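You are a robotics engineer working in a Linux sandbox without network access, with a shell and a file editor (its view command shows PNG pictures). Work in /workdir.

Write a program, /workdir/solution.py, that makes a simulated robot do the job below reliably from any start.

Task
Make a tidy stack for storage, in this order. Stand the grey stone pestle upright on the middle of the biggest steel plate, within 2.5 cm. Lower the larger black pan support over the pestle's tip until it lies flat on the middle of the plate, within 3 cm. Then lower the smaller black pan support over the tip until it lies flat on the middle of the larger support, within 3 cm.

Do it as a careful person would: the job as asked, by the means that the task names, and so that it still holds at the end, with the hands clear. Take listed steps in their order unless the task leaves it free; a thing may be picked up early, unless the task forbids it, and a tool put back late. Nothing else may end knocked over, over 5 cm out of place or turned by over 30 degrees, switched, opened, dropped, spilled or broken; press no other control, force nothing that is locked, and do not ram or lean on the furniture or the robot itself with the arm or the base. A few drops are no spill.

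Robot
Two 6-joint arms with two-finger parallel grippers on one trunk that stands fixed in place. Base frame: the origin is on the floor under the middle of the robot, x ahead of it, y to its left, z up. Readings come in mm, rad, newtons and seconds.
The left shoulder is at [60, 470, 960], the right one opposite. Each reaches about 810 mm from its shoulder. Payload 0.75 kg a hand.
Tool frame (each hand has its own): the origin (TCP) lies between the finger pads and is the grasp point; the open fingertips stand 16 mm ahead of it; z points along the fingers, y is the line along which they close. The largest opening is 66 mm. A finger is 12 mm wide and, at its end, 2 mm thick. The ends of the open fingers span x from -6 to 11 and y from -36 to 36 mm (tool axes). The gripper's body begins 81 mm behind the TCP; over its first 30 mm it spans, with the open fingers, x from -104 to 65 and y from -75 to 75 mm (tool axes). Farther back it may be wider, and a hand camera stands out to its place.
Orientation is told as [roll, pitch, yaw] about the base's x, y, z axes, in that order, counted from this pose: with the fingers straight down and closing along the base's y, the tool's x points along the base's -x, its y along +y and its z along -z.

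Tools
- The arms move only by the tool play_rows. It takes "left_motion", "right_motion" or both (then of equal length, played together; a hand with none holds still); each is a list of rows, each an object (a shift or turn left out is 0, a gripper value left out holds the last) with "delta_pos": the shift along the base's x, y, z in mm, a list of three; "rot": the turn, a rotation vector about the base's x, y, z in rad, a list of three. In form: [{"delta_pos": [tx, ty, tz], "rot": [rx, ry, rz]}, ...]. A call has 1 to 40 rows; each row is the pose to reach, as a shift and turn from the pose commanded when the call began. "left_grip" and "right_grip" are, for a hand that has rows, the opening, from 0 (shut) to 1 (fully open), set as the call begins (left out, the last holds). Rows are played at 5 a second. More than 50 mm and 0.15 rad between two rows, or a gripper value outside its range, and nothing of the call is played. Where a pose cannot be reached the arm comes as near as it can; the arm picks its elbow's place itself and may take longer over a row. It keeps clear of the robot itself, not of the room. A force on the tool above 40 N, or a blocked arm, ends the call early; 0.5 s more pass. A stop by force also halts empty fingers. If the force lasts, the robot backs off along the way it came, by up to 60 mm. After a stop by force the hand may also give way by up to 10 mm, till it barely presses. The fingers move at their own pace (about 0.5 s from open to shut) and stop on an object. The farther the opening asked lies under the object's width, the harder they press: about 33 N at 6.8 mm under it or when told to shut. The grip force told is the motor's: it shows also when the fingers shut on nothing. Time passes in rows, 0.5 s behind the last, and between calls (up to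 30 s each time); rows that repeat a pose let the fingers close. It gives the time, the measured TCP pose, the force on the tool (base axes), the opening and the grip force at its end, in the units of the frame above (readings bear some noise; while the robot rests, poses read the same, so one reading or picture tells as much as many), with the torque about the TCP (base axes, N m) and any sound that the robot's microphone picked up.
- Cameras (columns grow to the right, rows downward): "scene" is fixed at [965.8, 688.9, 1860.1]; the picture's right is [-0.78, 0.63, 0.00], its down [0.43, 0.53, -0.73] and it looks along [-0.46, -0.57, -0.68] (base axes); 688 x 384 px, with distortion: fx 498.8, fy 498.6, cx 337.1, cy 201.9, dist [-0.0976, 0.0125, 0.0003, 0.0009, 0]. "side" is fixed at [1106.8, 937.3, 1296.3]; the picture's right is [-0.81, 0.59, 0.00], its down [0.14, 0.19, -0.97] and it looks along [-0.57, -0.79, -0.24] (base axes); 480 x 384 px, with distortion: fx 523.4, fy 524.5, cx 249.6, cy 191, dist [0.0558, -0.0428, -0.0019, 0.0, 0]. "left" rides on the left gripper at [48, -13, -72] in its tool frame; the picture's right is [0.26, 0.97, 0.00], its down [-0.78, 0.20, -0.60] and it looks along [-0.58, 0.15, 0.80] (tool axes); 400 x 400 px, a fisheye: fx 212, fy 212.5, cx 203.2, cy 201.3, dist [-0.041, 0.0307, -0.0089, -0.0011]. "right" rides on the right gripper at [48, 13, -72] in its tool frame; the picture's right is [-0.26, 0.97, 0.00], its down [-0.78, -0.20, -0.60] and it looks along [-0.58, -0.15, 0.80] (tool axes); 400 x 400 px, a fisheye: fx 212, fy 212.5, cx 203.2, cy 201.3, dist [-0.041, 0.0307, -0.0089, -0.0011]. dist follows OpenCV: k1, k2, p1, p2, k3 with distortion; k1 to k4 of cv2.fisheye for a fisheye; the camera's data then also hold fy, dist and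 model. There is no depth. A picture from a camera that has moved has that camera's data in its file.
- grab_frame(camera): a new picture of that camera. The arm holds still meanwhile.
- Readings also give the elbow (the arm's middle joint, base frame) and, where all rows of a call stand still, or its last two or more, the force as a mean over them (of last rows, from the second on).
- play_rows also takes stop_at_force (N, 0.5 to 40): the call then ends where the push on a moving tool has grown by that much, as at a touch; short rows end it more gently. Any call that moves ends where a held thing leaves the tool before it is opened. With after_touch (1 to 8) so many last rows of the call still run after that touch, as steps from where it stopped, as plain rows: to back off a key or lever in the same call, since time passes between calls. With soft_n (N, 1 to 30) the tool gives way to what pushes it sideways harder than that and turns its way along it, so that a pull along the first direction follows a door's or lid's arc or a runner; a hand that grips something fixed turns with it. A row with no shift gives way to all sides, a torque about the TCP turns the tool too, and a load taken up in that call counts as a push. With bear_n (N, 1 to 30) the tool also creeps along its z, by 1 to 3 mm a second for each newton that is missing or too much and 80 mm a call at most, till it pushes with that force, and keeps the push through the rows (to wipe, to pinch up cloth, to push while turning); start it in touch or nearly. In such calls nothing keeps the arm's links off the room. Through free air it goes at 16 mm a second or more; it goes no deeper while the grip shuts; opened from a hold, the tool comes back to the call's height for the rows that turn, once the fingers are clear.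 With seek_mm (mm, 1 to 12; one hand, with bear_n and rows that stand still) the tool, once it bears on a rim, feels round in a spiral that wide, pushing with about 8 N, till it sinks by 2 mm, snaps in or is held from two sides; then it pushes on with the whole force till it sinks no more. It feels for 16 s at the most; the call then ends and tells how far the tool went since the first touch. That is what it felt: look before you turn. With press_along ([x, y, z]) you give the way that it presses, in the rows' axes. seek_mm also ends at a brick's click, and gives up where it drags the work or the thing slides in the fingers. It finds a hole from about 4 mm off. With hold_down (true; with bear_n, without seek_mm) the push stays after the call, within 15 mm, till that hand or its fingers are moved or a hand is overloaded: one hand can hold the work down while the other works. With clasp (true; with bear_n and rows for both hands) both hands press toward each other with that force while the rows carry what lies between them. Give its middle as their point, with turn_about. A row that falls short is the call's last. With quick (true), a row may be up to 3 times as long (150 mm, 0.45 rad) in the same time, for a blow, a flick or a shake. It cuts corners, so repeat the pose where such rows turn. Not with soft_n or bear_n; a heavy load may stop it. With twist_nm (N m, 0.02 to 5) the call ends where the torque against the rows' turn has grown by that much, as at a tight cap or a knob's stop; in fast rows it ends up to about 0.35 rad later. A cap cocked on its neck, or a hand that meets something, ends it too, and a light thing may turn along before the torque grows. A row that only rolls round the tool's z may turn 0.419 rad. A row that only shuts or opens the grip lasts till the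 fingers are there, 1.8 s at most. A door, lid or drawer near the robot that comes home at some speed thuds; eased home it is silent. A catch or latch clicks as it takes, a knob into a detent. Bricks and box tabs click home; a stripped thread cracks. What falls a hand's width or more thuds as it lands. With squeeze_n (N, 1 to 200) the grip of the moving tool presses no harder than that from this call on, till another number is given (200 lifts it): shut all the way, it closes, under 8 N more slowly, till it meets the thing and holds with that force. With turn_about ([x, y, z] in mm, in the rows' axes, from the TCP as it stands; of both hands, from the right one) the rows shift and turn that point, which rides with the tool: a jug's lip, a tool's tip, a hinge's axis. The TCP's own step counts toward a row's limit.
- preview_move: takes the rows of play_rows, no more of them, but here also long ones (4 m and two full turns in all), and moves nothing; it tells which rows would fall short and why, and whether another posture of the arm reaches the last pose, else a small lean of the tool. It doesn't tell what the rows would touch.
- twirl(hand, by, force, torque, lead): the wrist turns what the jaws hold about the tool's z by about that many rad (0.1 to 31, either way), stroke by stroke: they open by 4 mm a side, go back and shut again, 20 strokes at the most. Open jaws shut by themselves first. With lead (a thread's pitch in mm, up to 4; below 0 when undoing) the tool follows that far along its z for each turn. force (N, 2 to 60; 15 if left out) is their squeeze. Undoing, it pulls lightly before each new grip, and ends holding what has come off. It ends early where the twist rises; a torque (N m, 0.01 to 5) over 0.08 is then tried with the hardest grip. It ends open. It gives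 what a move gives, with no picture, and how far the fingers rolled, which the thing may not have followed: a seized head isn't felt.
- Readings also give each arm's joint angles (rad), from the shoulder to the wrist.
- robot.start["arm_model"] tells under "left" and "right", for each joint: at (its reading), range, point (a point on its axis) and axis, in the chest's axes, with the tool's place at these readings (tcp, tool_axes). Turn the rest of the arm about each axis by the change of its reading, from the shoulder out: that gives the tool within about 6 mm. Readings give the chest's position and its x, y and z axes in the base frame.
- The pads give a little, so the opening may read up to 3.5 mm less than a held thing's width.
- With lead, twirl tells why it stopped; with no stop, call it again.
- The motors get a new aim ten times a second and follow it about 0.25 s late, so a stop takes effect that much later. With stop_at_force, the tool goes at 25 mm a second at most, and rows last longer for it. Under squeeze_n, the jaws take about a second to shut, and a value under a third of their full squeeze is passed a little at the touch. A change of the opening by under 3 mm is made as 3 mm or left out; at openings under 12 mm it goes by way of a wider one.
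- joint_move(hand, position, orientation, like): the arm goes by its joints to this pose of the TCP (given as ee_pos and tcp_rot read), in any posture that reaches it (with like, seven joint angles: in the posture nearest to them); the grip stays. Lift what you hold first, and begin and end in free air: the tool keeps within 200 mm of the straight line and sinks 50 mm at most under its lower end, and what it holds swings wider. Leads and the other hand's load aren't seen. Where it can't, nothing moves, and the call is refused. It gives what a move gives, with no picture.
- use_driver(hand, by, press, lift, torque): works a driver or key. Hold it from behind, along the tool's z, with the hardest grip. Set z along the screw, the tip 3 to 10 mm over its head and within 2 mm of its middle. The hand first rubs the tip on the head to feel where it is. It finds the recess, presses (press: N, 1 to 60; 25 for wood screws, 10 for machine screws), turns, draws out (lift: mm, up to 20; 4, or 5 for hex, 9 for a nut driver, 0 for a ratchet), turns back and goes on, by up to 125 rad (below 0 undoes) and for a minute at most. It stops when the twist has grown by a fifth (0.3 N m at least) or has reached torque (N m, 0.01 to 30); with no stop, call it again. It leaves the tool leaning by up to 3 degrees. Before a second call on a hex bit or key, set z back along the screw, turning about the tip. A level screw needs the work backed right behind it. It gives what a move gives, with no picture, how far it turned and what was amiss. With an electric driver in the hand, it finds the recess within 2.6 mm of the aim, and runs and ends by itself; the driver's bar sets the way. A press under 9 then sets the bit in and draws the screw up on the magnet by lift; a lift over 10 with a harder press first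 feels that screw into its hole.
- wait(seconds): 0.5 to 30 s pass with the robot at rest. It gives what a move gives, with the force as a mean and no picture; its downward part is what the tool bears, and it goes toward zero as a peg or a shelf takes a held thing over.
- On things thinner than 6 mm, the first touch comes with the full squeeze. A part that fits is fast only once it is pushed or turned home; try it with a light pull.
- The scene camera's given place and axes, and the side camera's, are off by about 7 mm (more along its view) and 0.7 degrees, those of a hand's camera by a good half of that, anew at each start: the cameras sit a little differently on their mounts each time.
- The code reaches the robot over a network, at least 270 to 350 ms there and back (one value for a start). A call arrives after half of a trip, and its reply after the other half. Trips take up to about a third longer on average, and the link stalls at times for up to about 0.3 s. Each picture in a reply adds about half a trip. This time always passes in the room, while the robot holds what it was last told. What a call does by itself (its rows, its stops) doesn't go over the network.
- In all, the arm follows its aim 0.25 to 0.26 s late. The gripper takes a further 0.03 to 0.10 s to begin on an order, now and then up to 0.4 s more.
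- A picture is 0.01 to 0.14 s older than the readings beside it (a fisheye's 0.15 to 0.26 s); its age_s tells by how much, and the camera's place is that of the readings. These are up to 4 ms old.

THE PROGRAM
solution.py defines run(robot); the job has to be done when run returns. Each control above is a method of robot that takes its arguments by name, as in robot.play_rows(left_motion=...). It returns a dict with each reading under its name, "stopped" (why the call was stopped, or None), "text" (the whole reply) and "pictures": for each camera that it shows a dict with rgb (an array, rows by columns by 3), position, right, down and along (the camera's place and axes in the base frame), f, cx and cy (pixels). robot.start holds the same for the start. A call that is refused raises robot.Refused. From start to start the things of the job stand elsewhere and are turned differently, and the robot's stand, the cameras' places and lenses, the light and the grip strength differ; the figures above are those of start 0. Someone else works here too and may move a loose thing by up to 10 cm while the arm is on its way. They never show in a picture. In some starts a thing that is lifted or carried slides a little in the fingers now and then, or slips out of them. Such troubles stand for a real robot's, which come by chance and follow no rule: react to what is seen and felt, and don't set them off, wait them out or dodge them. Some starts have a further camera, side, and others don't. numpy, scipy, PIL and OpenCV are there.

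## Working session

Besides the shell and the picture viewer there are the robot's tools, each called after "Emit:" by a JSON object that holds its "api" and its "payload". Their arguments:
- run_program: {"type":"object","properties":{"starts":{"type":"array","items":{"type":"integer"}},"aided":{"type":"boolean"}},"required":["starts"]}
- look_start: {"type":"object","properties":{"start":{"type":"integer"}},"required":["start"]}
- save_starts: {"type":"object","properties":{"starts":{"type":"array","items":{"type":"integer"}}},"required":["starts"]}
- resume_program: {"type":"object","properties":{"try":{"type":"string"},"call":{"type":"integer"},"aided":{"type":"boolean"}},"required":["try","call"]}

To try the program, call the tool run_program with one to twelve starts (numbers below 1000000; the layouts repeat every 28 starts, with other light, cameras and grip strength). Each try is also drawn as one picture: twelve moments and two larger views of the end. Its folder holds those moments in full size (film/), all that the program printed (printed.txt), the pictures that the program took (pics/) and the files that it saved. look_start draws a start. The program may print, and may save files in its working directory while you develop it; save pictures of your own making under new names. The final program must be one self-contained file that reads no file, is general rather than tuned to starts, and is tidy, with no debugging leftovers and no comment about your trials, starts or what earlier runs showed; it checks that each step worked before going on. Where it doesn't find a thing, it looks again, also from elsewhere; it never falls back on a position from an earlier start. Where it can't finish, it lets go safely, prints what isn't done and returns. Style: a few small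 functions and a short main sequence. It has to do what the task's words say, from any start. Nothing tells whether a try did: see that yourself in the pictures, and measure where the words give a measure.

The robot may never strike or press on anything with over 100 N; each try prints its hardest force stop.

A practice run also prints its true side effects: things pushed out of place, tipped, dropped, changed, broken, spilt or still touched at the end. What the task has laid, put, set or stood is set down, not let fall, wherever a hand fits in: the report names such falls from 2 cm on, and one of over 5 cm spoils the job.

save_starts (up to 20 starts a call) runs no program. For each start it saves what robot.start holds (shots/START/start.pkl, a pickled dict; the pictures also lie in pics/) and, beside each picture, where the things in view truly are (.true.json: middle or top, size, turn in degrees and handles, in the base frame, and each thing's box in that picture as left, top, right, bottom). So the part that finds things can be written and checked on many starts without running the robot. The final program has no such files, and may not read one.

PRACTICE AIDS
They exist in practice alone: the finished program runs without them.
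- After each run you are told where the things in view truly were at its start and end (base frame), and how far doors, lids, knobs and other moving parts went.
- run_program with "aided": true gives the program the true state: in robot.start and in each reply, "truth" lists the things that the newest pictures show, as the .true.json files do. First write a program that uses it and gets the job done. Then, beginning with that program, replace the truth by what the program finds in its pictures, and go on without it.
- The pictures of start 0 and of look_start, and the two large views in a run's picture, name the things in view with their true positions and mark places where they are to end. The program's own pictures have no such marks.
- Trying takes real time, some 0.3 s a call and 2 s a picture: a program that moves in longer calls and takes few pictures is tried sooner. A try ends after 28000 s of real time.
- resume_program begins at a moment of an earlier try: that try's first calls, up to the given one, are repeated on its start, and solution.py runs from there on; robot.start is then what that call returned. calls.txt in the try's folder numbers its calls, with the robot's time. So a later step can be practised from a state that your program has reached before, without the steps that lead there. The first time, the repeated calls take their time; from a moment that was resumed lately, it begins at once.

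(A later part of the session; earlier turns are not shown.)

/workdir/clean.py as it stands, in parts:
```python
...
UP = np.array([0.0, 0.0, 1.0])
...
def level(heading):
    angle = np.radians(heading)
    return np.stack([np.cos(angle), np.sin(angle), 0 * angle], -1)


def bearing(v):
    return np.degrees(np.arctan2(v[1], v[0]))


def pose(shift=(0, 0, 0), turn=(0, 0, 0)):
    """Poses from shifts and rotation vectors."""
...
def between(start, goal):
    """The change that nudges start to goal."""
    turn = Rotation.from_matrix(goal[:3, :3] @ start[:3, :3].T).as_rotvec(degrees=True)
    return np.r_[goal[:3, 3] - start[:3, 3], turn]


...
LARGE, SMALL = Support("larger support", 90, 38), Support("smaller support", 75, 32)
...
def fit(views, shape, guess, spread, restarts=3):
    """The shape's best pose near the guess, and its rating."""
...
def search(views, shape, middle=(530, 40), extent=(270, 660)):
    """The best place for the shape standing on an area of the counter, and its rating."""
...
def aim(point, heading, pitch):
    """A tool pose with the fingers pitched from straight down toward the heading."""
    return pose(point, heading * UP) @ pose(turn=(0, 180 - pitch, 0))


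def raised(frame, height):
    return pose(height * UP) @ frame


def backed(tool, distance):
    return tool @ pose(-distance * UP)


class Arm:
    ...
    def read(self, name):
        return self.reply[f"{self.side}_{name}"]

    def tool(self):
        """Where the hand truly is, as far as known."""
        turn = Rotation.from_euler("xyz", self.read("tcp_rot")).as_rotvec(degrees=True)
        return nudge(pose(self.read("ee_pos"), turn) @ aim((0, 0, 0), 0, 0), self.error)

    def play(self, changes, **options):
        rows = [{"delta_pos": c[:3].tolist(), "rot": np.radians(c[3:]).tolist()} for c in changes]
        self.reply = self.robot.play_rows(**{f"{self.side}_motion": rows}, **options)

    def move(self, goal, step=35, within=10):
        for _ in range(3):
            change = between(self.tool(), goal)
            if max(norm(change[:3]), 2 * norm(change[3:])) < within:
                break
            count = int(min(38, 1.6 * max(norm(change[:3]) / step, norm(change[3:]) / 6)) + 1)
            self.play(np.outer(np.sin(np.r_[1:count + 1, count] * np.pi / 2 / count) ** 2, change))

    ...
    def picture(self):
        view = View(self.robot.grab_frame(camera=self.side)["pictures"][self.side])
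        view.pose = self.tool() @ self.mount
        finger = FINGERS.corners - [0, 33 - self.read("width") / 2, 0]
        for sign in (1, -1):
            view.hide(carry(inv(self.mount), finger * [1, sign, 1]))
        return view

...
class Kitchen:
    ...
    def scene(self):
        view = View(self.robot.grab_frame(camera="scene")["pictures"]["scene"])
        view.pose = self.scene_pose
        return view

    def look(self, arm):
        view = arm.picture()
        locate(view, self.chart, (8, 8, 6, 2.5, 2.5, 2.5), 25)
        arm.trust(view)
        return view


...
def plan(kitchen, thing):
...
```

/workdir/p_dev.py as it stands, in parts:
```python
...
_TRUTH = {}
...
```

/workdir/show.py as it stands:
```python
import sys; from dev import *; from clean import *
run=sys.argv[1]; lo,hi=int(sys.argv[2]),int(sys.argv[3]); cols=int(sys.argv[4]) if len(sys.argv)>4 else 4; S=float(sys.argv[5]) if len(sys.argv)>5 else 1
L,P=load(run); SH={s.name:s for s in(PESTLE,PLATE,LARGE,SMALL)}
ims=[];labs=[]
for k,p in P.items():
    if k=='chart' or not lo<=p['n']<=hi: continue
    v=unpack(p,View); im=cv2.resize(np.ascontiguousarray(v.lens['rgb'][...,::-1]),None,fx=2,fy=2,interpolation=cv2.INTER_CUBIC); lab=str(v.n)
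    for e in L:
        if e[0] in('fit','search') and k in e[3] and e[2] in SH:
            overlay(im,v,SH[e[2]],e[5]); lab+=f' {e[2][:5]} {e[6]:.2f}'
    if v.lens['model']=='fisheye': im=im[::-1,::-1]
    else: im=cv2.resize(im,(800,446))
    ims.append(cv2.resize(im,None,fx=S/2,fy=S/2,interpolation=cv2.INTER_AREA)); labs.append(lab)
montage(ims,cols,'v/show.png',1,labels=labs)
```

```bash
cd /workdir && grep -E "GRIP|RESULT|search|fit larger" runs/007_start0/printed.txt | cut -c1-220
```

```text
      search plate r=0.49 at [568.   10.3 856. ] tilt [0. 0.] yaw 1   | true[570.0, 10.0, 872.0] tilt 0 yaw 90.0 err [-2.   0.3 -4. ]
      search pestle r=0.37 at [392.9 121.5 860.2] tilt [-0.  0.] yaw -0   | true[392.0, 122.0, 936.0] tilt 0 yaw -16.0 err [ 0.9 -0.5  0.2]
      search larger support r=0.45 at [ 426.7 -333.   859. ] tilt [-0. -0.] yaw 135   | true[425.0, -334.0, 878.0] tilt 0 yaw -90.0 err [ 1.7  1.  -0.5]
      search smaller support r=0.48 at [460.3 261.3 859.1] tilt [-0. -0.] yaw 138   | true[461.0, 263.0, 878.0] tilt 0 yaw 3.0 err [-0.7 -1.7 -0.4]
      fit larger support r=0.47 at [ 426.2 -331.2  860. ] tilt [0.4 0.1] yaw 135 moved [-0.5  1.8  1.  -0.1  0.4  0.1]  | true[425.0, -334.0, 878.0] tilt 0 yaw -90.0 err [1.3 2.8 0.5]
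      fit larger support r=0.37 at [ 426.3 -331.5  860.4] tilt [0.8 0.2] yaw 135 moved [ 0.1 -0.3  0.4 -0.1  0.4 -0.2]  | true[425.0, -334.0, 878.0] tilt 0 yaw -90.0 err [1.5 2.6 0.9]
      fit larger support r=0.35 at [ 426.9 -332.2  860.1] tilt [0.2 0.2] yaw 134 moved [ 0.7 -0.7 -0.3 -0.  -0.7 -0.3]  | true[425.0, -334.0, 878.0] tilt 0 yaw -90.0 err [2.  1.8 0.6]
GRIP 50 33 45 got [-0.6 -1.4 -1.3 -0.3  0.6 -0.1]
RESULT 50 33 45 squeeze 200 32.8 tilt 32 w 9.8 [-0.1, -0.7, 6.2] [0.18, 0.24, 0.33]
      fit larger support r=0.43 at [ 425.9 -333.4  860.2] tilt [0.8 0.2] yaw 135 moved [-0.3 -1.9 -0.2 -0.  -0.  -0.2]  | true[425.0, -336.0, 878.0] tilt 0 yaw -90.0 err [1.2 2.6 0.7]
      fit larger support r=0.43 at [ 425.8 -333.3  860.4] tilt [0.8 0.2] yaw 135 moved [-0.1  0.1  0.2 -0.1 -0.   0.1]  | true[425.0, -336.0, 878.0] tilt 0 yaw -90.0 err [1.1 2.8 0.9]
      fit larger support r=0.37 at [ 426.6 -333.7  860.9] tilt [ 1.  -0.2] yaw 135 moved [ 0.8 -0.4  0.5  0.5  0.3  0.4]  | true[425.0, -336.0, 878.0] tilt 0 yaw -90.0 err [1.9 2.2 1.4]
      fit larger support r=0.32 at [ 428.9 -332.   861. ] tilt [-0.1 -0.5] yaw 135 moved [ 2.3  1.7  0.1  0.3 -1.2 -0.3]  | true[425.0, -336.0, 878.0] tilt 0 yaw -90.0 err [3.9 3.8 1.5]
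GRIP 50 27 45 got [ 0.4  0.8 -1.  -0.1  0.1  0.2]
RESULT 50 27 45 squeeze 200 33.0 tilt 31 w 7.7 [1.6, 0.4, 4.5] [-0.01, 0.33, 0.34]
      fit larger support r=0.41 at [ 427.7 -335.2  860.5] tilt [ 1.  -0.2] yaw 135 moved [ 1.1 -1.5 -0.4  0.  -0.   0.2]  | true[427.0, -337.0, 878.0] tilt 0 yaw -90.0 err [1.1 1.7 1. ]
      fit larger support r=0.41 at [ 427.6 -335.3  859.6] tilt [0.6 0.3] yaw 135 moved [-0.2 -0.1 -0.9 -0.6 -0.4  0.2]  | true[427.0, -337.0, 878.0] tilt 0 yaw -90.0 err [0.8 1.8 0.1]
      fit larger support r=0.38 at [ 427.7 -335.   860.9] tilt [1.  0.1] yaw 135 moved [ 0.1  0.3  1.3  0.2  0.4 -0.8]  | true[427.0, -337.0, 878.0] tilt 0 yaw -90.0 err [1.  2.  1.4]
      fit larger support r=0.34 at [ 428.6 -334.6  860. ] tilt [0.3 0.2] yaw 135 moved [ 1.   0.5 -0.9 -0.1 -0.7  0.4]  | true[427.0, -337.0, 878.0] tilt 0 yaw -90.0 err [1.7 2.5 0.5]
GRIP 50 38 45 got [-1.1 -0.3 -1.2 -0.4  0.6 -0.1]
RESULT 50 38 45 squeeze 200 32.9 tilt 3 w 9.4 [1.3, 0.7, 4.0] [-0.12, 0.41, 0.34]
RESULT 50 38 45 squeeze 26 32.8 tilt 3 w 9.4 [1.6, 1.2, 4.9] [-0.07, 0.38, 0.32]
RESULT 50 38 45 squeeze 21 20.1 tilt 33 w 9.8 [0.2, -1.3, 7.3] [0.2, 0.24, 0.4]
      fit larger support r=0.42 at [ 428.9 -336.7  859.6] tilt [1.  0.2] yaw 135 moved [ 1.3 -1.6 -1.3 -0.  -0.   0.9]  | true[428.0, -339.0, 878.0] tilt 0 yaw -90.0 err [1.2 2.4 0.1]
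      fit larger support r=0.49 at [ 429.1 -337.4  859.8] tilt [0.4 0.3] yaw 135 moved [ 0.2 -0.8  0.1 -0.1 -0.6 -0.4]  | true[428.0, -339.0, 878.0] tilt 0 yaw -90.0 err [1.2 1.6 0.3]
      fit larger support r=0.43 at [ 430.1 -337.1  859.6] tilt [0.3 0.1] yaw 135 moved [ 1.   0.4 -0.2  0.2 -0.1 -0.3]  | true[428.0, -339.0, 878.0] tilt 0 yaw -90.0 err [2.2 2.  0.1]
      fit larger support r=0.29 at [ 431.4 -336.1  861.6] tilt [-0.4  0. ] yaw 135 moved [ 1.3  0.9  2.   0.1 -0.7  0. ]  | true[428.0, -339.0, 878.0] tilt 0 yaw -90.0 err [3.3 2.9 2.1]
GRIP 50 33 55 got [ 0.2  0.8  0.  -0.1 -0.1 -0.2]
RESULT 50 33 55 squeeze 200 33.1 tilt 29 w 9.8 [1.1, 2.7, 2.4] [-0.49, 0.1, -0.28]
      fit larger support r=0.51 at [ 430.2 -337.7  859.5] tilt [0.3 0.1] yaw 135 moved [ 0.1 -0.6 -0.  -0.  -0.   0.2]  | true[428.0, -340.0, 878.0] tilt 0 yaw -90.0 err [2.3 2.4 0. ]
      fit larger support r=0.51 at [ 429.6 -337.4  859.7] tilt [0.6 0.2] yaw 135 moved [-0.7  0.3  0.2 -0.1  0.4  0.5]  | true[428.0, -340.0, 878.0] tilt 0 yaw -90.0 err [1.8 2.7 0.2]
      fit larger support r=0.42 at [ 429.3 -337.4  860.6] tilt [ 0.9 -0. ] yaw 135 moved [-0.3 -0.   0.9  0.2  0.2 -0.1]  | true[428.0, -340.0, 878.0] tilt 0 yaw -90.0 err [1.6 2.6 1.1]
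      fit larger support r=0.34 at [ 430.4 -337.7  860.1] tilt [-0.2  0.6] yaw 135 moved [ 1.  -0.3 -0.4 -0.6 -1.   0.1]  | true[428.0, -340.0, 878.0] tilt 0 yaw -90.0 err [2.3 2.5 0.6]
GRIP 48 33 30 got [-0.1 -1.7 -0.6  0.2  0.7  0.3]
RESULT 48 33 30 squeeze 200 32.7 tilt 31 w 9.4 [0.0, 0.5, 6.2] [0.0, 0.38, 0.27]
      fit larger support r=0.48 at [ 429.7 -339.4  860.3] tilt [0.9 0. ] yaw 137 moved [ 0.4 -2.  -0.3 -0.  -0.   1.7]  | true[429.0, -342.0, 878.0] tilt 0 yaw -89.0 err [1.  2.6 0.8]
      fit larger support r=0.50 at [ 428.9 -340.3  860.1] tilt [0.5 0.2] yaw 136 moved [-0.8 -0.9 -0.2 -0.2 -0.4 -0.7]  | true[429.0, -342.0, 878.0] tilt 0 yaw -89.0 err [0.1 1.8 0.6]
      fit larger support r=0.43 at [ 430.4 -339.6  859.7] tilt [0.  0.1] yaw 137 moved [ 1.4  0.7 -0.4  0.1 -0.4  0.2]  | true[429.0, -342.0, 878.0] tilt 0 yaw -89.0 err [1.4 2.4 0.2]
      fit larger support r=0.33 at [ 432.  -339.2  861.5] tilt [-0.5 -0.2] yaw 136 moved [ 1.6  0.4  1.8  0.3 -0.5 -0.7]  | true[429.0, -342.0, 878.0] tilt 0 yaw -89.0 err [2.8 2.8 2. ]
GRIP 60 33 55 got [-0.3  0.8 -0.8 -0.1  0.5  0.2]
RESULT 60 33 55 squeeze 200 33.0 tilt 29 w 9.8 [1.1, 0.7, 5.3] [-0.17, -0.02, -0.09]
      fit larger support r=0.50 at [ 429.5 -340.1  859.9] tilt [0.  0.1] yaw 137 moved [-0.8 -0.5  0.2 -0.   0.   0.2]  | true[428.0, -342.0, 878.0] tilt 0 yaw -88.0 err [1.5 1.9 0.4]
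```

```bash
cd /workdir && cat > x1.py <<'E'


def run(robot):
    k = Kitchen(robot)
    thing = LARGE
    for r, zc, pitch in ((48, 4, 45), (48, 8, 45), (48, 12, 45), (48, 4, 58), (48, 8, 58), (48, 12, 58), (48, 8, 30), (48, -12, 45)):
        arm, grip, end = plan(k, thing)
        heading = round(bearing(grip[:3, 2]))
        grip = aim(33 * UP - r * level(heading), heading, pitch) @ pose((-2.5, 0, -zc))
        places = k.places
        for n in (17, 22, 27, 200):
            arm.move(backed(places[thing] @ grip, 40), 20, 6)
            places[thing] = fit([k.look(arm)], thing, places[thing], (4, 4, 0.5, 0, 0, 4))[0]
            arm.move(places[thing] @ grip, 15, 1.5)
            got = (inv(arm.tool()) @ places[thing] @ np.r_[33 * UP - r * level(heading), 1])[:3]
            arm.play(np.zeros((7, 6)), right_grip=0, squeeze_n=n)
            low = arm.tool(); w = arm.read('width')
            arm.move(raised(low, 45), 15, 20)
            arm.play(np.outer([10, 25, 30, 15, 5, 0, 0], [0, 0.5, 1, 0, 0, 0]))
            arm.picture()
            t = _TRUTH[thing.name][0]
            print('RESULT', r, zc, pitch, 'got', got, 'squeeze', n, arm.read('grasp_force'), 'tilt', t['tilt'], 'w', w, arm.read('width'))
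            arm.move(low, 15, 4)
            arm.play(np.zeros((4, 6)), right_grip=0.7, squeeze_n=200)
            if t['tilt'] < 6: break
E
cat clean.py x1.py p_dev.py > solution.py && python3 -c "import solution"
```

```text
(no output)
```

Emit:
{"api": "run_program", "payload": {"starts": [0], "aided": true}}

```text
start 0: the program ran to its end; ended at 194 s after 96 calls; force stops 0; side effects: support middle is still touched; picture: runs/008_start0/film.png
truly, at the start (base frame, mm): stone pestle middle [392.0, 122.0, 936.0], turned -16.0 degrees; steel dinner plate middle [570.0, 10.0, 872.0], turned 90.0 degrees; middle pan support middle [425.0, -334.0, 878.0], turned -90.0 degrees; near pan support middle [461.0, 263.0, 878.0], turned 3.0 degrees; fourth top prep drawer middle [440.0, 165.0, 717.0], slid to 0.0 (shut 0.0, open 290.0); sweet lime half middle [635.0, 205.0, 878.0], turned -90.0 degrees
truly, at the end (base frame, mm): stone pestle middle [392.0, 122.0, 936.0], turned -16.0 degrees; steel dinner plate middle [570.0, 10.0, 872.0], turned 90.0 degrees; middle pan support middle [436.0, -380.0, 878.0], turned -97.0 degrees; near pan support middle [461.0, 263.0, 878.0], turned 3.0 degrees; mustard seed tumbler middle [600.0, -390.0, 895.0], turned -90.0 degrees; round spice box middle [700.0, -230.0, 888.0], turned -90.0 degrees; spice box lid middle [700.0, -230.0, 932.0], turned -90.0 degrees; checked wiping cloth middle [747.0, -463.0, 861.0], its own corners [[846.0, -556.0, 861.0], [851.0, -379.0, 861.0], [654.0, -373.0, 861.0], [649.0, -550.0, 861.0]], 100% lying open; sweet lime half middle [635.0, 205.0, 878.0], turned -90.0 degrees; sweet lime half middle [645.0, 270.0, 878.0], turned -90.0 degrees; fifth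 middle prep drawer middle [426.0, -305.0, 482.0], slid to 0.0 (shut 0.0, open 290.0); fruit plate middle [660.0, 235.0, 869.0], turned -90.0 degrees
truly, parts that move: fourth top prep drawer slides from 0 (shut) to 290 (open) mm: 0 at the start, 0 to 0 on the way, 0 at the end; fifth top prep drawer slides from 0 (shut) to 290 (open) mm: 0 at the start, 0 to 0 on the way, 0 at the end; fifth middle prep drawer slides from 0 (shut) to 290 (open) mm: 0 at the start, 0 to 0 on the way, 0 at the end
eze 17 1.4 tilt 0 w 0.0 0.0
[82] t=169.7 right n=7 d=[ -3.6  -2.2 -49.5] r=[-0.   0.5 -0.1] -> [384.1, -358.4, 898.2] F=[2.4, 0.0, 7.1] w=0.0 gf=1.2 q=[ 10.  30.  30. -56.]    
[83] t=171.8 right n=4 d=[0. 0. 0.] r=[0. 0. 0.] -> [384.2, -359.1, 897.7] F=[-0.4, 0.3, 5.0] w=45.8 gf=0.1 q=[ 10.  30.  30. -56.] {'right_grip': 0.7, 'squeeze_n': 200}   
[84] t=173.8 right n=6 d=[-12.9  -8.5  13.8] r=[  9.4 -11.8   0.2] -> [371.8, -367.8, 903.9] F=[13.4, 3.3, -3.9] w=45.8 gf=0.0 q=[   3.   71.   27. -101.]    
[85] t=175.1 right n=2 d=[-0.5  0.2  7.6] r=[ 1.  -0.3  0.3] -> [369.2, -367.5, 910.6] F=[10.7, 2.7, -5.9] w=45.8 gf=0.1 q=[   2.   70.   28. -100.]    
   [86] locate n=61 [-1.5 -4.9 -0.8 -0.9  1.6 -0.4] cam z=72
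      fit larger support r=-0.01 at [ 421.3 -326.2  859.1] tilt [-0. -0.] yaw 120 moved [-4.4 -1.5 -0.6 -0.  -0.  -8.8]  | true[450.0, -398.0, 878.0] tilt 0 yaw -93.0 err [-28.7  71.8  -0.4]
[87] t=178.0 right n=6 d=[ 18.2  26.8 -24.5] r=[ 0.4 -1.8 -8.4] -> [390.0, -342.4, 894.9] F=[0.9, -1.1, 3.0] w=45.8 gf=0.0 q=[  13.  107.   15. -124.]    
[88] t=179.4 right n=3 d=[-2.6  1.7 -8.8] r=[0.3 1.2 0.2] -> [388.1, -340.6, 885.8] F=[2.0, 3.0, 2.8] w=45.8 gf=0.0 q=[  14.  110.   15. -126.]    
[89] t=183.1 right n=7 d=[0. 0. 0.] r=[0. 0. 0.] -> [387.9, -338.9, 886.2] F=[-0.7, -1.9, 5.2] w=9.8 gf=14.9 q=[  14.  110.   16. -127.] {'right_grip': 0, 'squeeze_n': 17}   
[90] t=185.4 right n=6 d=[ 0.  0. 45.] r=[0. 0. 0.] -> [383.1, -341.2, 912.0] F=[0.2, -2.7, -0.5] w=0.0 gf=21.6 q=[ 14.  70.  15. -86.]  stopped in row 5 (right hand): the held thing left the tool; the commanded pose is now the measured one  
[91] t=187.6 right n=7 d=[0. 0. 0.] r=[0. 0. 0.] -> [386.2, -339.5, 917.0] F=[0.8, 0.1, 4.8] w=0.0 gf=21.1 q=[ 14.  71.  15. -86.]    
RESULT 48 -12 45 got [  2.8   0.2 -12.7] squeeze 17 21.1 tilt 0 w 9.8 0.0
[93] t=190.0 right n=5 d=[  1.7   0.6 -30.8] r=[ 0.5 -1.5  0.1] -> [390.0, -340.8, 889.3] F=[-1.0, 2.0, 8.8] w=0.0 gf=21.6 q=[  14.  111.   15. -127.]    
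[94] t=191.2 right n=2 d=[-2.1  1.9 -3.1] r=[0.2 0.5 0.6] -> [390.0, -340.5, 889.3] F=[-3.9, -2.1, 10.9] w=0.0 gf=21.5 q=[  13.  111.   16. -128.]    
[95] t=192.5 right n=2 d=[-2.1  1.6 -3.1] r=[-0.2  0.6  0.5] -> [390.2, -340.3, 889.5] F=[-2.4, -8.0, 10.2] w=0.0 gf=21.2 q=[  13.  111.   16. -127.]    
[96] t=194.3 right n=4 d=[0. 0. 0.] r=[0. 0. 0.] -> [388.8, -339.5, 889.1] F=[-4.6, -3.5, 10.5] w=44.8 gf=0.0 q=[  13.  109.   16. -125.] {'right_grip': 0.7, 'squeeze_n': 200}   
cpu 20.417283927
```

```bash
cd /workdir && grep -E "RESULT" runs/008_start0/printed.txt | cut -c1-220
```

```text
RESULT 48 4 45 got [ 1.1 -0.3  4.4] squeeze 17 0.2 tilt 0 w 0.0 0.0
RESULT 48 8 45 got [ 2.2 -0.4  9. ] squeeze 17 0.1 tilt 0 w 0.0 0.0
RESULT 48 12 45 got [ 2.8 -0.5 11.4] squeeze 17 0.1 tilt 0 w 0.7 0.7
RESULT 48 4 58 got [5.7 0.2 4.4] squeeze 17 10.8 tilt 0 w 0.0 0.0
RESULT 48 8 58 got [ 2.  -0.4  7.5] squeeze 17 2.3 tilt 0 w 0.0 0.0
RESULT 48 12 58 got [ 1.7 -0.4 11.4] squeeze 17 0.0 tilt 0 w 0.0 0.0
RESULT 48 8 30 got [ 1.7 -0.3  7.3] squeeze 17 1.4 tilt 0 w 0.0 0.0
RESULT 48 -12 45 got [  2.8   0.2 -12.7] squeeze 17 21.1 tilt 0 w 9.8 0.0
```

```bash
cd /workdir && sed -n 7,50p runs/008_start0/printed.txt | cut -c1-250; grep "fit larger" runs/008_start0/printed.txt | cut -c1-220; python3 show.py 008 6 60 4 1
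```

```text
      search plate r=0.49 at [569.8   9.1 856.2] tilt [ 0. -0.] yaw -1   | true[570.0, 10.0, 872.0] tilt 0 yaw 90.0 err [-0.2 -0.9 -3.8]
      search pestle r=0.36 at [393.1 121.7 860.7] tilt [ 0. -0.] yaw -0   | true[392.0, 122.0, 936.0] tilt 0 yaw -16.0 err [ 1.1 -0.3  0.7]
      search larger support r=0.44 at [ 426.6 -333.1  859.2] tilt [0. 0.] yaw 135   | true[425.0, -334.0, 878.0] tilt 0 yaw -90.0 err [ 1.6  0.9 -0.3]
      search smaller support r=0.48 at [460.3 261.2 859.1] tilt [-0.  0.] yaw 138   | true[461.0, 263.0, 878.0] tilt 0 yaw 3.0 err [-0.7 -1.8 -0.4]
[6] t=28.4 right n=20 d=[  47.3 -128.5 -193.2] r=[ 20.8 -26.8   7.1] -> [366.8, -399.3, 935.6] F=[0.7, 1.4, 6.3] w=66.1 gf=0.1 q=[  -7.   61.   38. -101.]    
[7] t=29.6 right n=2 d=[  3.9   3.7 -10.2] r=[0.4 2.5 1. ] -> [365.9, -397.0, 920.1] F=[-10.5, 1.7, -1.1] w=66.1 gf=0.1 q=[  -7.   62.   39. -102.]    
[8] t=30.9 right n=2 d=[4.8 1.4 5.3] r=[-0.3 -0.4  0.2] -> [371.7, -395.6, 925.7] F=[-10.8, 0.5, -2.9] w=66.1 gf=0.1 q=[  -7.   60.   39. -100.]    
   [9] locate n=137 [-0.3 -9.2  2.8 -1.7  1.3 -1.4] cam z=88
      fit larger support r=0.02 at [ 428.3 -333.   859.3] tilt [ 0. -0.] yaw 138 moved [1.7 0.1 0.1 0.  0.  3.1]  | true[431.0, -403.0, 878.0] tilt 0 yaw -90.0 err [-2.7 70.  -0.2]
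[10] t=33.9 right n=6 d=[ 22.3  29.6 -28.3] r=[ 1.6 -1.6  4.4] -> [392.9, -366.7, 896.8] F=[-12.1, -1.5, 2.6] w=66.1 gf=0.1 q=[  -2.   74.   36. -115.]    
[11] t=38.8 right n=7 d=[0. 0. 0.] r=[0. 0. 0.] -> [394.8, -366.0, 897.0] F=[-5.9, -1.5, 1.1] w=0.0 gf=0.0 q=[  -2.   74.   36. -116.] {'right_grip': 0, 'squeeze_n': 17}   
[12] t=40.8 right n=6 d=[ 0.  0. 45.] r=[0. 0. 0.] -> [394.2, -366.5, 933.8] F=[-0.2, -0.7, -10.3] w=0.0 gf=0.2 q=[ -1.  61.  40. -99.]    
[13] t=43.0 right n=7 d=[0. 0. 0.] r=[0. 0. 0.] -> [397.7, -363.5, 947.4] F=[2.2, -0.3, 7.5] w=0.0 gf=0.2 q=[ -1.  61.  40. -99.]    
RESULT 48 4 45 got [ 1.1 -0.3  4.4] squeeze 17 0.2 tilt 0 w 0.0 0.0
[15] t=45.8 right n=7 d=[ -2.9  -2.5 -50.4] r=[-0.1  0.5 -0.2] -> [395.1, -367.5, 896.1] F=[2.3, -0.7, 6.4] w=0.0 gf=0.1 q=[  -2.   74.   36. -116.]    
[16] t=47.6 right n=4 d=[0. 0. 0.] r=[0. 0. 0.] -> [394.6, -367.4, 896.0] F=[-2.2, 0.2, 6.1] w=46.5 gf=0.1 q=[  -2.   74.   36. -116.] {'right_grip': 0.7, 'squeeze_n': 200}   
[17] t=49.5 right n=5 d=[-21.4 -21.7  32.6] r=[ 0.3  0.4 -0.2] -> [374.7, -389.1, 920.9] F=[13.9, 1.4, -6.0] w=46.5 gf=0.0 q=[  -7.   64.   42. -107.]    
[18] t=50.7 right n=2 d=[-1.5 -0.   7.7] r=[-0.1 -0.9  0.3] -> [372.6, -389.2, 928.5] F=[14.0, 1.1, -4.1] w=46.5 gf=0.1 q=[  -8.   63.   43. -106.]    
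   [19] locate n=140 [-0.3 -0.1 -0.3 -0.1  0.2  0. ] cam z=87
      fit larger support r=0.00 at [ 435.5 -335.9  859.3] tilt [ 0. -0.] yaw 138 moved [ 7.2 -2.8 -0.   0.   0.  -0.5]  | true[438.0, -397.0, 878.0] tilt 0 yaw -93.0 err [-2.5 61.1 -0.2]
[20] t=53.8 right n=6 d=[ 26.8  18.7 -27.6] r=[-0.  -0.5 -0.3] -> [394.7, -370.8, 904.6] F=[-12.2, -0.1, 0.7] w=46.5 gf=0.1 q=[  -3.   72.   37. -114.]    
[21] t=55.0 right n=2 d=[ 4.7  0.3 -3.7] r=[ 0.3  0.5 -0. ] -> [398.4, -370.9, 901.4] F=[-11.9, -0.2, 1.7] w=46.5 gf=0.1 q=[  -3.   73.   37. -114.]    
[22] t=58.9 right n=7 d=[0. 0. 0.] r=[0. 0. 0.] -> [399.4, -370.5, 901.8] F=[-10.8, 1.9, 1.0] w=0.0 gf=0.1 q=[  -3.   72.   37. -114.] {'right_grip': 0, 'squeeze_n': 17}   
[23] t=60.9 right n=6 d=[ 0.  0. 45.] r=[0. 0. 0.] -> [399.8, -370.6, 936.9] F=[-0.3, 1.3, -9.5] w=0.0 gf=0.1 q=[ -3.  61.  41. -98.]    
[24] t=63.1 right n=7 d=[0. 0. 0.] r=[0. 0. 0.] -> [402.5, -368.5, 950.0] F=[1.8, 0.5, 6.8] w=0.0 gf=0.1 q=[ -2.  61.  41. -99.]    
RESULT 48 8 45 got [ 2.2 -0.4  9. ] squeeze 17 0.1 tilt 0 w 0.0 0.0
[26] t=65.9 right n=7 d=[ -3.1  -2.  -48.2] r=[ 0.1  0.7 -0.5] -> [402.5, -370.0, 908.5] F=[-3.2, -3.0, 13.6] w=0.0 gf=1.0 q=[  -3.   74.   37. -114.]    
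[27] t=67.1 right n=2 d=[-3.1 -0.5 -6.7] r=[-0.5  1.2  0.2] -> [398.8, -371.5, 896.3] F=[2.3, -1.2, 5.0] w=0.0 gf=0.2 q=[  -3.   72.   37. -114.]    
[28] t=68.4 right n=2 d=[0.6 1.  5.5] r=[-0.2 -0.9  0.1] -> [396.9, -371.0, 893.8] F=[8.5, -2.5, -2.1] w=0.0 gf=0.1 q=[  -2.   72.   36. -113.]    
[29] t=70.4 right n=4 d=[0. 0. 0.] r=[0. 0. 0.] -> [396.0, -369.5, 895.1] F=[4.6, -0.5, -1.2] w=45.5 gf=0.0 q=[  -2.   72.   36. -113.] {'right_grip': 0.7, 'squeeze_n': 200}   
[30] t=72.3 right n=5 d=[-17.6 -24.   36.9] r=[ 0.4 -1.2 -0.4] -> [379.2, -394.6, 929.9] F=[13.9, 0.2, -4.3] w=45.8 gf=0.1 q=[  -8.   62.   43. -106.]    
   [31] locate n=149 [ 0.5 -0.5  0.2  0.   0.   0.1] cam z=89
      fit larger support r=0.00 at [ 443.7 -336.1  859.6] tilt [ 0. -0.] yaw 136 moved [ 8.2 -0.3  0.4  0.   0.  -1.3]  | true[442.0, -396.0, 878.0] tilt 0 yaw -92.0 err [ 1.7 59.9  0.1]
[32] t=75.3 right n=6 d=[ 25.2  23.1 -26. ] r=[ 0.2 -0.5 -1. ] -> [400.1, -372.9, 907.2] F=[-11.6, -1.8, 2.7] w=45.8 gf=0.2 q=[  -3.   72.   36. -112.]    
[33] t=76.6 right n=2 d=[ 4.3  1.4 -3.3] r=[-0.   0.3  0. ] -> [404.5, -370.7, 903.7] F=[-11.4, -1.9, 2.8] w=45.8 gf=0.1 q=[  -2.   73.   36. -113.]    
[34] t=80.4 right n=7 d=[0. 0. 0.] r=[0. 0. 0.] -> [405.9, -371.1, 903.5] F=[-8.5, 0.3, 1.3] w=0.7 gf=0.1 q=[  -2.   73.   36. -113.] {'right_grip': 0, 'squeeze_n': 17}   
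[35] t=82.5 right n=6 d=[ 0.  0. 45.] r=[0. 0. 0.] -> [406.8, -371.9, 939.0] F=[0.4, 2.1, -10.5] w=0.7 gf=0.0 q=[ -2.  61.  39. -97.]    
[36] t=84.7 right n=7 d=[0. 0. 0.] r=[0. 0. 0.] -> [409.2, -368.9, 953.9] F=[1.8, -0.7, 7.7] w=0.7 gf=0.1 q=[ -2.  60.  40. -97.]    
RESULT 48 12 45 got [ 2.8 -0.5 11.4] squeeze 17 0.1 tilt 0 w 0.7 0.7
[38] t=88.0 right n=7 d=[ -3.3  -2.2 -50.4] r=[ 0.1  0.7 -0.3] -> [407.0, -372.3, 903.1] F=[1.1, 0.0, 4.8] w=0.0 gf=26.2 q=[  -3.   74.   36. -114.]    
[39] t=89.8 right n=4 d=[0. 0. 0.] r=[0. 0. 0.] -> [406.6, -373.2, 902.3] F=[-4.2, 0.4, 3.5] w=46.5 gf=0.1 q=[  -3.   74.   36. -114.] {'right_grip': 0.7, 'squeeze_n': 200}   
[40] t=91.6 right n=5 d=[-22.4 -19.5  16.8] r=[ 9.3 -8.6  0.2] -> [384.1, -393.5, 912.8] F=[12.3, -0.4, -5.3] w=46.5 gf=0.1 q=[ -14.   89.   49. -136.]    
[41] t=92.9 right n=2 d=[0.1 0.8 6.3] r=[ 0.4 -0.7  0.4] -> [382.8, -392.7, 917.6] F=[7.7, 0.7, -8.8] w=46.5 gf=0.0 q=[ -14.   88.   50. -135.]    
   [42] locate n=28 [-1.5  0.7 -1.7 -0.   1.4  0.6] cam z=56
      fit larger support r=0.02 at [ 428.3 -333.   859.3] tilt [ 0. -0.] yaw 138 moved [1.7 0.1 0.1 0.  0.  3.1]  | true[431.0, -403.0, 878.0] tilt 0 yaw -90.0 err [-2.7 70.  -0.2]
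      fit larger support r=0.00 at [ 435.5 -335.9  859.3] tilt [ 0. -0.] yaw 138 moved [ 7.2 -2.8 -0.   0.   0.  -0.5]  | true[438.0, -397.0, 878.0] tilt 0 yaw -93.0 err [-2.5 61.1 -0.2]
      fit larger support r=0.00 at [ 443.7 -336.1  859.6] tilt [ 0. -0.] yaw 136 moved [ 8.2 -0.3  0.4  0.   0.  -1.3]  | true[442.0, -396.0, 878.0] tilt 0 yaw -92.0 err [ 1.7 59.9  0.1]
      fit larger support r=0.03 at [ 439.  -331.9  859.7] tilt [ 0. -0.] yaw 135 moved [-4.8  4.2  0.1  0.  -0.  -1.8]  | true[434.0, -401.0, 878.0] tilt 0 yaw -92.0 err [ 5.  69.1  0.2]
      fit larger support r=0.04 at [ 432.  -328.2  859.8] tilt [ 0. -0.] yaw 131 moved [-7.   3.8  0.  -0.   0.  -3.3]  | true[450.0, -398.0, 878.0] tilt 0 yaw -93.0 err [-18.   69.8   0.3]
      fit larger support r=0.03 at [ 430.2 -322.4  859.3] tilt [ 0. -0.] yaw 127 moved [-1.7  5.8 -0.5  0.  -0.  -4.1]  | true[450.0, -398.0, 878.0] tilt 0 yaw -93.0 err [-19.8  75.6  -0.2]
      fit larger support r=0.01 at [ 425.7 -324.8  859.6] tilt [ 0. -0.] yaw 129 moved [-4.5 -2.4  0.3  0.   0.   2.1]  | true[450.0, -398.0, 878.0] tilt 0 yaw -93.0 err [-24.3  73.2   0.1]
      fit larger support r=-0.01 at [ 421.3 -326.2  859.1] tilt [-0. -0.] yaw 120 moved [-4.4 -1.5 -0.6 -0.  -0.  -8.8]  | true[450.0, -398.0, 878.0] tilt 0 yaw -93.0 err [-28.7  71.8  -0.4]
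```

View /workdir/v/show.png

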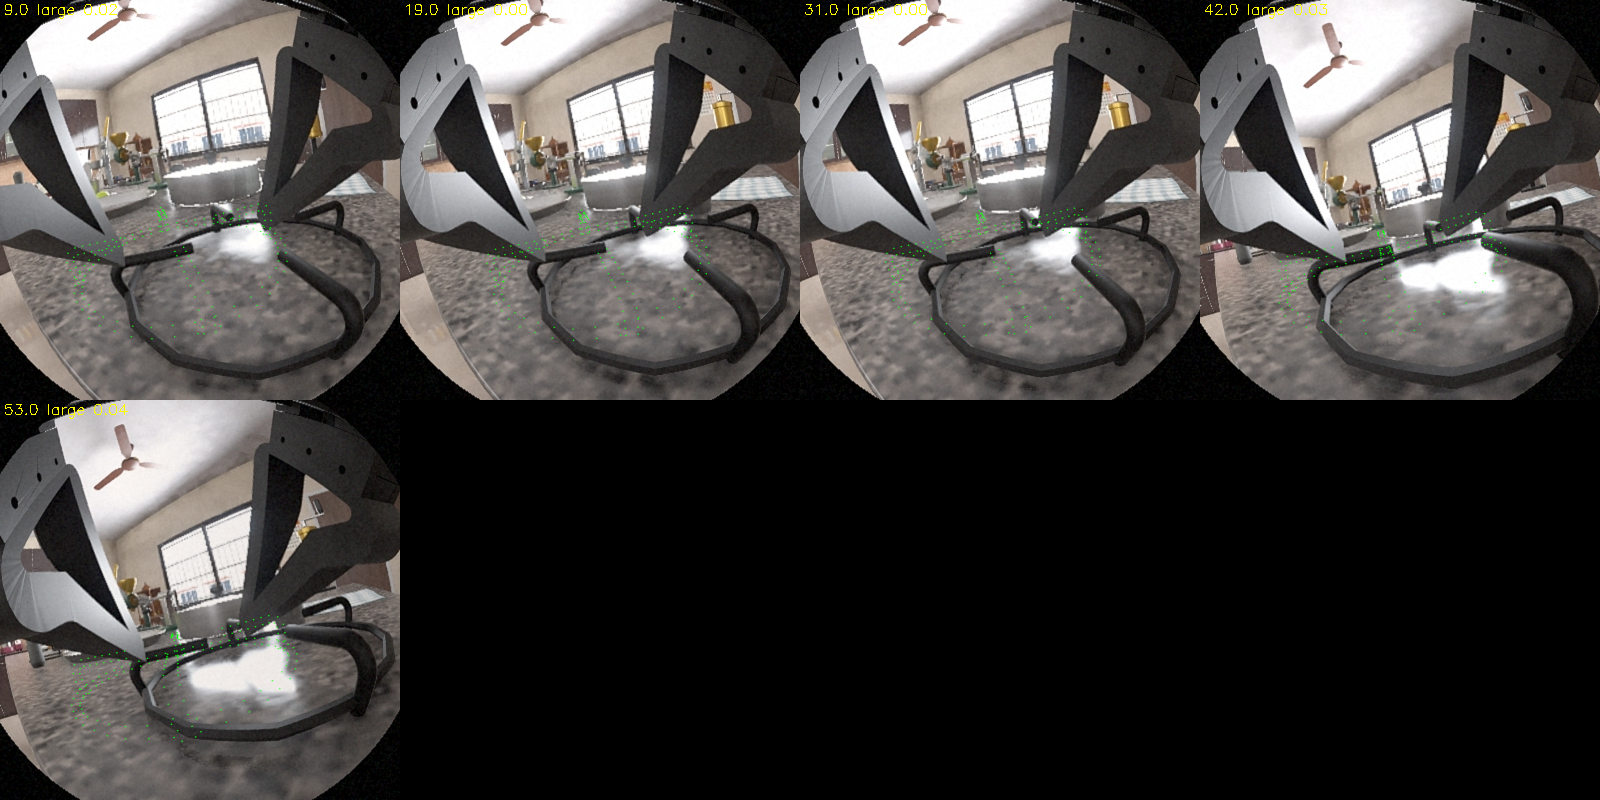

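```bash
cd /workdir && cat > x1.py <<'E'


def track(k, arm, thing):
    view, old = k.look(arm), k.places[thing]
    frame, rating = fit([view], thing, old, (4, 4, 0.5, 0, 0, 4))
    if rating < 0.2:
        frame, rating = search([view, k.scene()], thing, old[:2, 3], (130, 130))
    k.places[thing] = frame
    return norm(between(old, frame)[:3])


def run(robot):
    k = Kitchen(robot)
    thing = LARGE
    arm, grip, end = plan(k, thing)
    arm.move(backed(k.places[thing] @ grip, 90))
    track(k, arm, thing)
    for r, zc, pitch in ((48, 4, 45), (48, 8, 45), (48, 12, 45), (48, 4, 58), (48, 8, 58), (48, 12, 58), (48, 8, 30), (48, -12, 45)):
        places = k.places
        for n in (17, 22, 27, 200):
            while True:
                arm, grip, end = plan(k, thing)
                heading = round(bearing(grip[:3, 2]))
                grip = aim(33 * UP - r * level(heading), heading, pitch) @ pose((-2.5, 0, -zc))
                arm.move(backed(places[thing] @ grip, 45), 20, 6)
                if track(k, arm, thing) < 10: break
            arm.move(places[thing] @ grip, 15, 1.5)
            got = (inv(arm.tool()) @ places[thing] @ np.r_[33 * UP - r * level(heading), 1])[:3]
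            arm.play(np.zeros((7, 6)), right_grip=0, squeeze_n=n)
            low = arm.tool(); w = arm.read('width')
            arm.move(raised(low, 45), 15, 20)
            arm.play(np.outer([10, 25, 30, 15, 5, 0, 0], [0, 0.5, 1, 0, 0, 0]))
            arm.picture()
            t = _TRUTH[thing.name][0]
            print('RESULT', r, zc, pitch, 'got', got, 'squeeze', n, arm.read('grasp_force'), 'tilt', t['tilt'], 'w', w, arm.read('width'))
            w = arm.read('width')
            if w > 3: arm.move(low, 15, 4)
            arm.play(np.zeros((4, 6)), right_grip=0.7, squeeze_n=200)
            if t['tilt'] < 6 and w > 3: break
E
cat clean.py x1.py p_dev.py > solution.py && python3 -c "import solution"
```

```text
(no output)
```

Emit:
{"api": "run_program", "payload": {"starts": [0], "aided": true}}

```text
start 0: the program ran to its end; ended at 660 s after 362 calls; force stops 0; side effects: none; picture: runs/009_start0/film.png
truly, at the start (base frame, mm): stone pestle middle [392.0, 122.0, 936.0], turned -16.0 degrees; steel dinner plate middle [570.0, 10.0, 872.0], turned 90.0 degrees; middle pan support middle [425.0, -334.0, 878.0], turned -90.0 degrees; near pan support middle [461.0, 263.0, 878.0], turned 3.0 degrees; fourth top prep drawer middle [440.0, 165.0, 717.0], slid to 0.0 (shut 0.0, open 290.0); sweet lime half middle [635.0, 205.0, 878.0], turned -90.0 degrees
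truly, at the end (base frame, mm): stone pestle middle [392.0, 122.0, 936.0], turned -16.0 degrees; steel dinner plate middle [570.0, 10.0, 872.0], turned 90.0 degrees; middle pan support middle [378.0, -387.0, 878.0], turned -77.0 degrees; near pan support middle [461.0, 263.0, 878.0], turned 3.0 degrees; mustard seed tumbler middle [600.0, -390.0, 895.0], turned -90.0 degrees; round spice box middle [700.0, -230.0, 888.0], turned -90.0 degrees; spice box lid middle [700.0, -230.0, 932.0], turned -90.0 degrees; checked wiping cloth middle [747.0, -463.0, 861.0], its own corners [[846.0, -556.0, 861.0], [851.0, -379.0, 861.0], [654.0, -373.0, 861.0], [649.0, -550.0, 861.0]], 100% lying open; sweet lime half middle [635.0, 205.0, 878.0], turned -90.0 degrees; sweet lime half middle [645.0, 270.0, 878.0], turned -90.0 degrees; fruit plate middle [660.0, 235.0, 869.0], turned -90.0 degrees; fifth middle prep drawer middle [426.0, -305.0, 482.0], slid to 0.0 (shut 0.0, open 290.0)
truly, parts that move: fourth top prep drawer slides from 0 (shut) to 290 (open) mm: 0 at the start, 0 to 0 on the way, 0 at the end; fifth top prep drawer slides from 0 (shut) to 290 (open) mm: 0 at the start, 0 to 0 on the way, 0 at the end; fifth middle prep drawer slides from 0 (shut) to 290 (open) mm: 0 at the start, 0 to 0 on the way, 0 at the end
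.   50. -127.] {'right_grip': 0, 'squeeze_n': 27}   
[347] t=633.9 right n=6 d=[ 0.  0. 45.] r=[0. 0. 0.] -> [354.2, -410.7, 919.3] F=[1.4, 2.5, -14.8] w=6.3 gf=28.9 q=[ -16.   57.   55. -115.]    
[348] t=636.1 right n=7 d=[0. 0. 0.] r=[0. 0. 0.] -> [359.4, -411.6, 931.9] F=[0.0, -0.4, 5.1] w=6.3 gf=29.1 q=[ -16.   57.   56. -115.]    
RESULT 48 -12 45 got [  0.4  -0.6 -13.4] squeeze 27 29.1 tilt 21 w 6.3 6.3
[350] t=638.7 right n=6 d=[  0.5  -0.1 -46.2] r=[ 0.4 -0.  -0.7] -> [359.3, -412.0, 886.6] F=[3.2, -0.6, 5.6] w=6.3 gf=28.6 q=[ -16.   65.   50. -127.]    
[351] t=640.5 right n=4 d=[0. 0. 0.] r=[0. 0. 0.] -> [360.1, -411.5, 887.0] F=[1.9, 0.1, 5.8] w=46.2 gf=0.0 q=[ -16.   66.   50. -128.] {'right_grip': 0.7, 'squeeze_n': 200}   
[352] t=642.4 right n=5 d=[-16.  -27.1  33.1] r=[-0.4 -0.4  0.6] -> [340.1, -436.6, 910.0] F=[0.9, 2.0, -11.1] w=46.2 gf=0.0 q=[ -23.   57.   58. -123.]    
[353] t=643.6 right n=2 d=[ 4.  -2.  10.1] r=[-0.9 -1.6  0. ] -> [344.1, -439.1, 920.0] F=[0.9, 2.2, -11.0] w=46.2 gf=0.1 q=[ -23.   56.   58. -122.]    
   [354] locate n=59 [-0.1  0.1 -0.2 -0.1  0.  -0. ] cam z=78
      fit larger support r=0.45 at [ 380.2 -383.4  860. ] tilt [-0. -0.] yaw 147 moved [-2.  -0.9  0.   0.  -0.  -1.1]  | true[378.0, -387.0, 878.0] tilt 0 yaw -78.0 err [2.2 3.6 0.5]
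[355] t=646.7 right n=6 d=[ 14.3  26.9 -31.4] r=[ 0.3 -0.1 -1.2] -> [363.7, -414.6, 898.3] F=[2.5, -3.1, 6.4] w=46.2 gf=0.1 q=[ -16.   66.   50. -127.]    
[356] t=648.1 right n=3 d=[-5.3  2.4 -9.7] r=[0.7 1.8 0.2] -> [358.3, -412.3, 889.3] F=[1.0, -1.2, 5.2] w=46.2 gf=0.0 q=[ -16.   66.   50. -128.]    
[357] t=650.7 right n=7 d=[0. 0. 0.] r=[0. 0. 0.] -> [358.1, -412.3, 889.0] F=[1.9, -3.1, 5.0] w=6.3 gf=33.6 q=[ -16.   66.   50. -128.] {'right_grip': 0, 'squeeze_n': 200}   
[358] t=652.8 right n=6 d=[ 0.  0. 45.] r=[0. 0. 0.] -> [352.1, -412.0, 920.8] F=[-0.4, 0.1, -14.9] w=6.6 gf=33.0 q=[ -16.   58.   54. -115.]    
[359] t=655.0 right n=7 d=[0. 0. 0.] r=[0. 0. 0.] -> [355.5, -411.0, 932.7] F=[1.1, -1.3, 4.9] w=6.6 gf=33.7 q=[ -16.   58.   55. -115.]    
RESULT 48 -12 45 got [  2.9  -0.  -11.4] squeeze 200 33.7 tilt 20 w 6.3 6.6
[361] t=657.6 right n=6 d=[  2.6  -1.3 -43.7] r=[ 0.1 -0.3 -0.6] -> [359.5, -412.5, 889.6] F=[1.2, -1.9, 5.6] w=6.3 gf=33.6 q=[ -16.   66.   50. -127.]    
[362] t=659.4 right n=4 d=[0. 0. 0.] r=[0. 0. 0.] -> [360.1, -412.0, 890.0] F=[2.9, -1.2, 5.5] w=46.2 gf=0.0 q=[ -16.   66.   50. -128.] {'right_grip': 0.7, 'squeeze_n': 200}   
cpu 43.975556422
```

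```bash
cd /workdir && grep -E "RESULT|search|left the" runs/009_start0/printed.txt | cut -c1-220
```

```text
      search plate r=0.48 at [570.1  10.4 857.5] tilt [-0.  0.] yaw -1   | true[570.0, 10.0, 872.0] tilt 0 yaw 90.0 err [ 0.1  0.4 -2.5]
      search pestle r=0.37 at [392.8 121.5 860.5] tilt [0. 0.] yaw 0   | true[392.0, 122.0, 936.0] tilt 0 yaw -16.0 err [ 0.8 -0.5  0.5]
      search larger support r=0.44 at [ 426.7 -332.5  859.2] tilt [-0.  0.] yaw 135   | true[425.0, -334.0, 878.0] tilt 0 yaw -90.0 err [ 1.7  1.5 -0.3]
      search smaller support r=0.48 at [460.2 261.3 859.1] tilt [-0. -0.] yaw 138   | true[461.0, 263.0, 878.0] tilt 0 yaw 3.0 err [-0.8 -1.7 -0.4]
      search larger support r=0.42 at [ 412.2 -383.9  859.9] tilt [-0. -0.] yaw 136   | true[411.0, -387.0, 878.0] tilt 0 yaw -90.0 err [1.2 3.1 0.4]
RESULT 48 4 45 got [2.6 0.8 5. ] squeeze 17 16.4 tilt 20 w 9.8 9.8
RESULT 48 4 45 got [ 2.6 -0.8  5.1] squeeze 22 19.3 tilt 20 w 9.8 9.8
RESULT 48 4 45 got [ 1.3 -0.8  2.9] squeeze 27 28.9 tilt 22 w 9.8 9.8
RESULT 48 4 45 got [2.5 0.2 3.9] squeeze 200 32.5 tilt 20 w 9.8 9.8
RESULT 48 8 45 got [2.6 0.7 7.3] squeeze 17 16.4 tilt 19 w 9.8 9.8
RESULT 48 8 45 got [3.6 0.1 8.3] squeeze 22 20.9 tilt 20 w 9.8 9.8
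RESULT 48 8 45 got [2.7 0.6 7.4] squeeze 27 25.2 tilt 13 w 9.8 9.8
RESULT 48 8 45 got [ 3.  -0.7  7.7] squeeze 200 32.6 tilt 14 w 9.4 9.8
RESULT 48 12 45 got [ 1.8  0.  11. ] squeeze 17 16.8 tilt 18 w 9.8 9.8
RESULT 48 12 45 got [ 2.8  0.4 11.4] squeeze 22 19.9 tilt 18 w 9.8 9.8
RESULT 48 12 45 got [ 1.5 -0.6 10.7] squeeze 27 28.7 tilt 19 w 9.8 9.8
RESULT 48 12 45 got [ 2.3 -0.8 11.6] squeeze 200 32.9 tilt 16 w 9.4 9.4
[150] t=286.6 right n=7 d=[0. 0. 0.] r=[0. 0. 0.] -> [394.0, -419.8, 958.0] F=[-0.6, 1.5, -0.4] w=0.0 gf=14.0 q=[ -20.   78.   56. -127.]  stopped in row 5 (right hand): the held thing left the tool; the commanded pose i
RESULT 48 4 58 got [2.6 0.4 3.3] squeeze 17 14.0 tilt 0 w 9.8 0.0
RESULT 48 4 58 got [ 1.5 -0.6  4.2] squeeze 22 20.9 tilt 20 w 9.8 9.8
RESULT 48 4 58 got [ 1.8 -0.9  4.2] squeeze 27 28.1 tilt 20 w 9.8 9.8
RESULT 48 4 58 got [2.  0.2 3.6] squeeze 200 32.7 tilt 20 w 9.8 9.8
RESULT 48 8 58 got [1.9 0.2 7.7] squeeze 17 16.9 tilt 20 w 9.8 9.8
RESULT 48 8 58 got [3.1 0.5 7.8] squeeze 22 20.8 tilt 20 w 9.8 9.8
RESULT 48 8 58 got [ 2.4 -0.8  7.1] squeeze 27 28.2 tilt 20 w 9.8 9.8
RESULT 48 8 58 got [1.5 0.6 7. ] squeeze 200 32.6 tilt 1 w 9.8 9.8
RESULT 48 12 58 got [ 1.6 -0.5 11.3] squeeze 17 16.4 tilt 19 w 9.8 9.8
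[245] t=455.3 right n=6 d=[ 0.  0. 45.] r=[0. 0. 0.] -> [380.9, -434.5, 942.1] F=[-2.7, 2.8, 1.2] w=0.0 gf=21.9 q=[ -25.   73.   61. -129.]  stopped in row 6 (right hand): the held thing left the tool; the commanded pose
RESULT 48 12 58 got [ 2.3  0.6 11.4] squeeze 22 21.6 tilt 0 w 9.8 0.0
RESULT 48 12 58 got [ 1.3 -1.7 11. ] squeeze 27 25.0 tilt 20 w 9.8 9.8
RESULT 48 12 58 got [ 2.5 -0.3 11.2] squeeze 200 33.2 tilt 16 w 9.8 9.4
[279] t=516.2 right n=6 d=[ 0.  0. 45.] r=[0. 0. 0.] -> [373.6, -433.0, 933.0] F=[-1.9, 1.5, -1.1] w=0.0 gf=14.2 q=[-10.  34.  55. -87.]  stopped in row 6 (right hand): the held thing left the tool; the commanded pose is
RESULT 48 8 30 got [ 3.  -0.5  7.8] squeeze 17 13.3 tilt 0 w 9.8 0.0
RESULT 48 8 30 got [1.2 0.5 8.4] squeeze 22 20.0 tilt 19 w 9.8 9.8
[303] t=557.4 right n=7 d=[0. 0. 0.] r=[0. 0. 0.] -> [366.2, -422.8, 963.9] F=[1.0, 1.4, 1.9] w=0.0 gf=25.4 q=[ -9.  32.  60. -83.]  stopped in row 4 (right hand): the held thing left the tool; the commanded pose is now 
RESULT 48 8 30 got [3.2 0.3 7.9] squeeze 27 25.4 tilt 0 w 9.8 0.0
[314] t=575.5 right n=7 d=[0. 0. 0.] r=[0. 0. 0.] -> [357.1, -427.1, 958.2] F=[-0.2, 0.5, -1.3] w=0.0 gf=25.8 q=[-10.  34.  58. -88.]  stopped in row 5 (right hand): the held thing left the tool; the commanded pose is no
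RESULT 48 8 30 got [2.  0.2 8.3] squeeze 200 25.8 tilt 0 w 9.8 0.0
RESULT 48 -12 45 got [  2.1  -0.5 -11.3] squeeze 17 25.4 tilt 20 w 6.6 6.6
RESULT 48 -12 45 got [  2.6   0.1 -11. ] squeeze 22 28.3 tilt 20 w 6.3 6.6
RESULT 48 -12 45 got [  0.4  -0.6 -13.4] squeeze 27 29.1 tilt 21 w 6.3 6.3
RESULT 48 -12 45 got [  2.9  -0.  -11.4] squeeze 200 33.7 tilt 20 w 6.3 6.6
```

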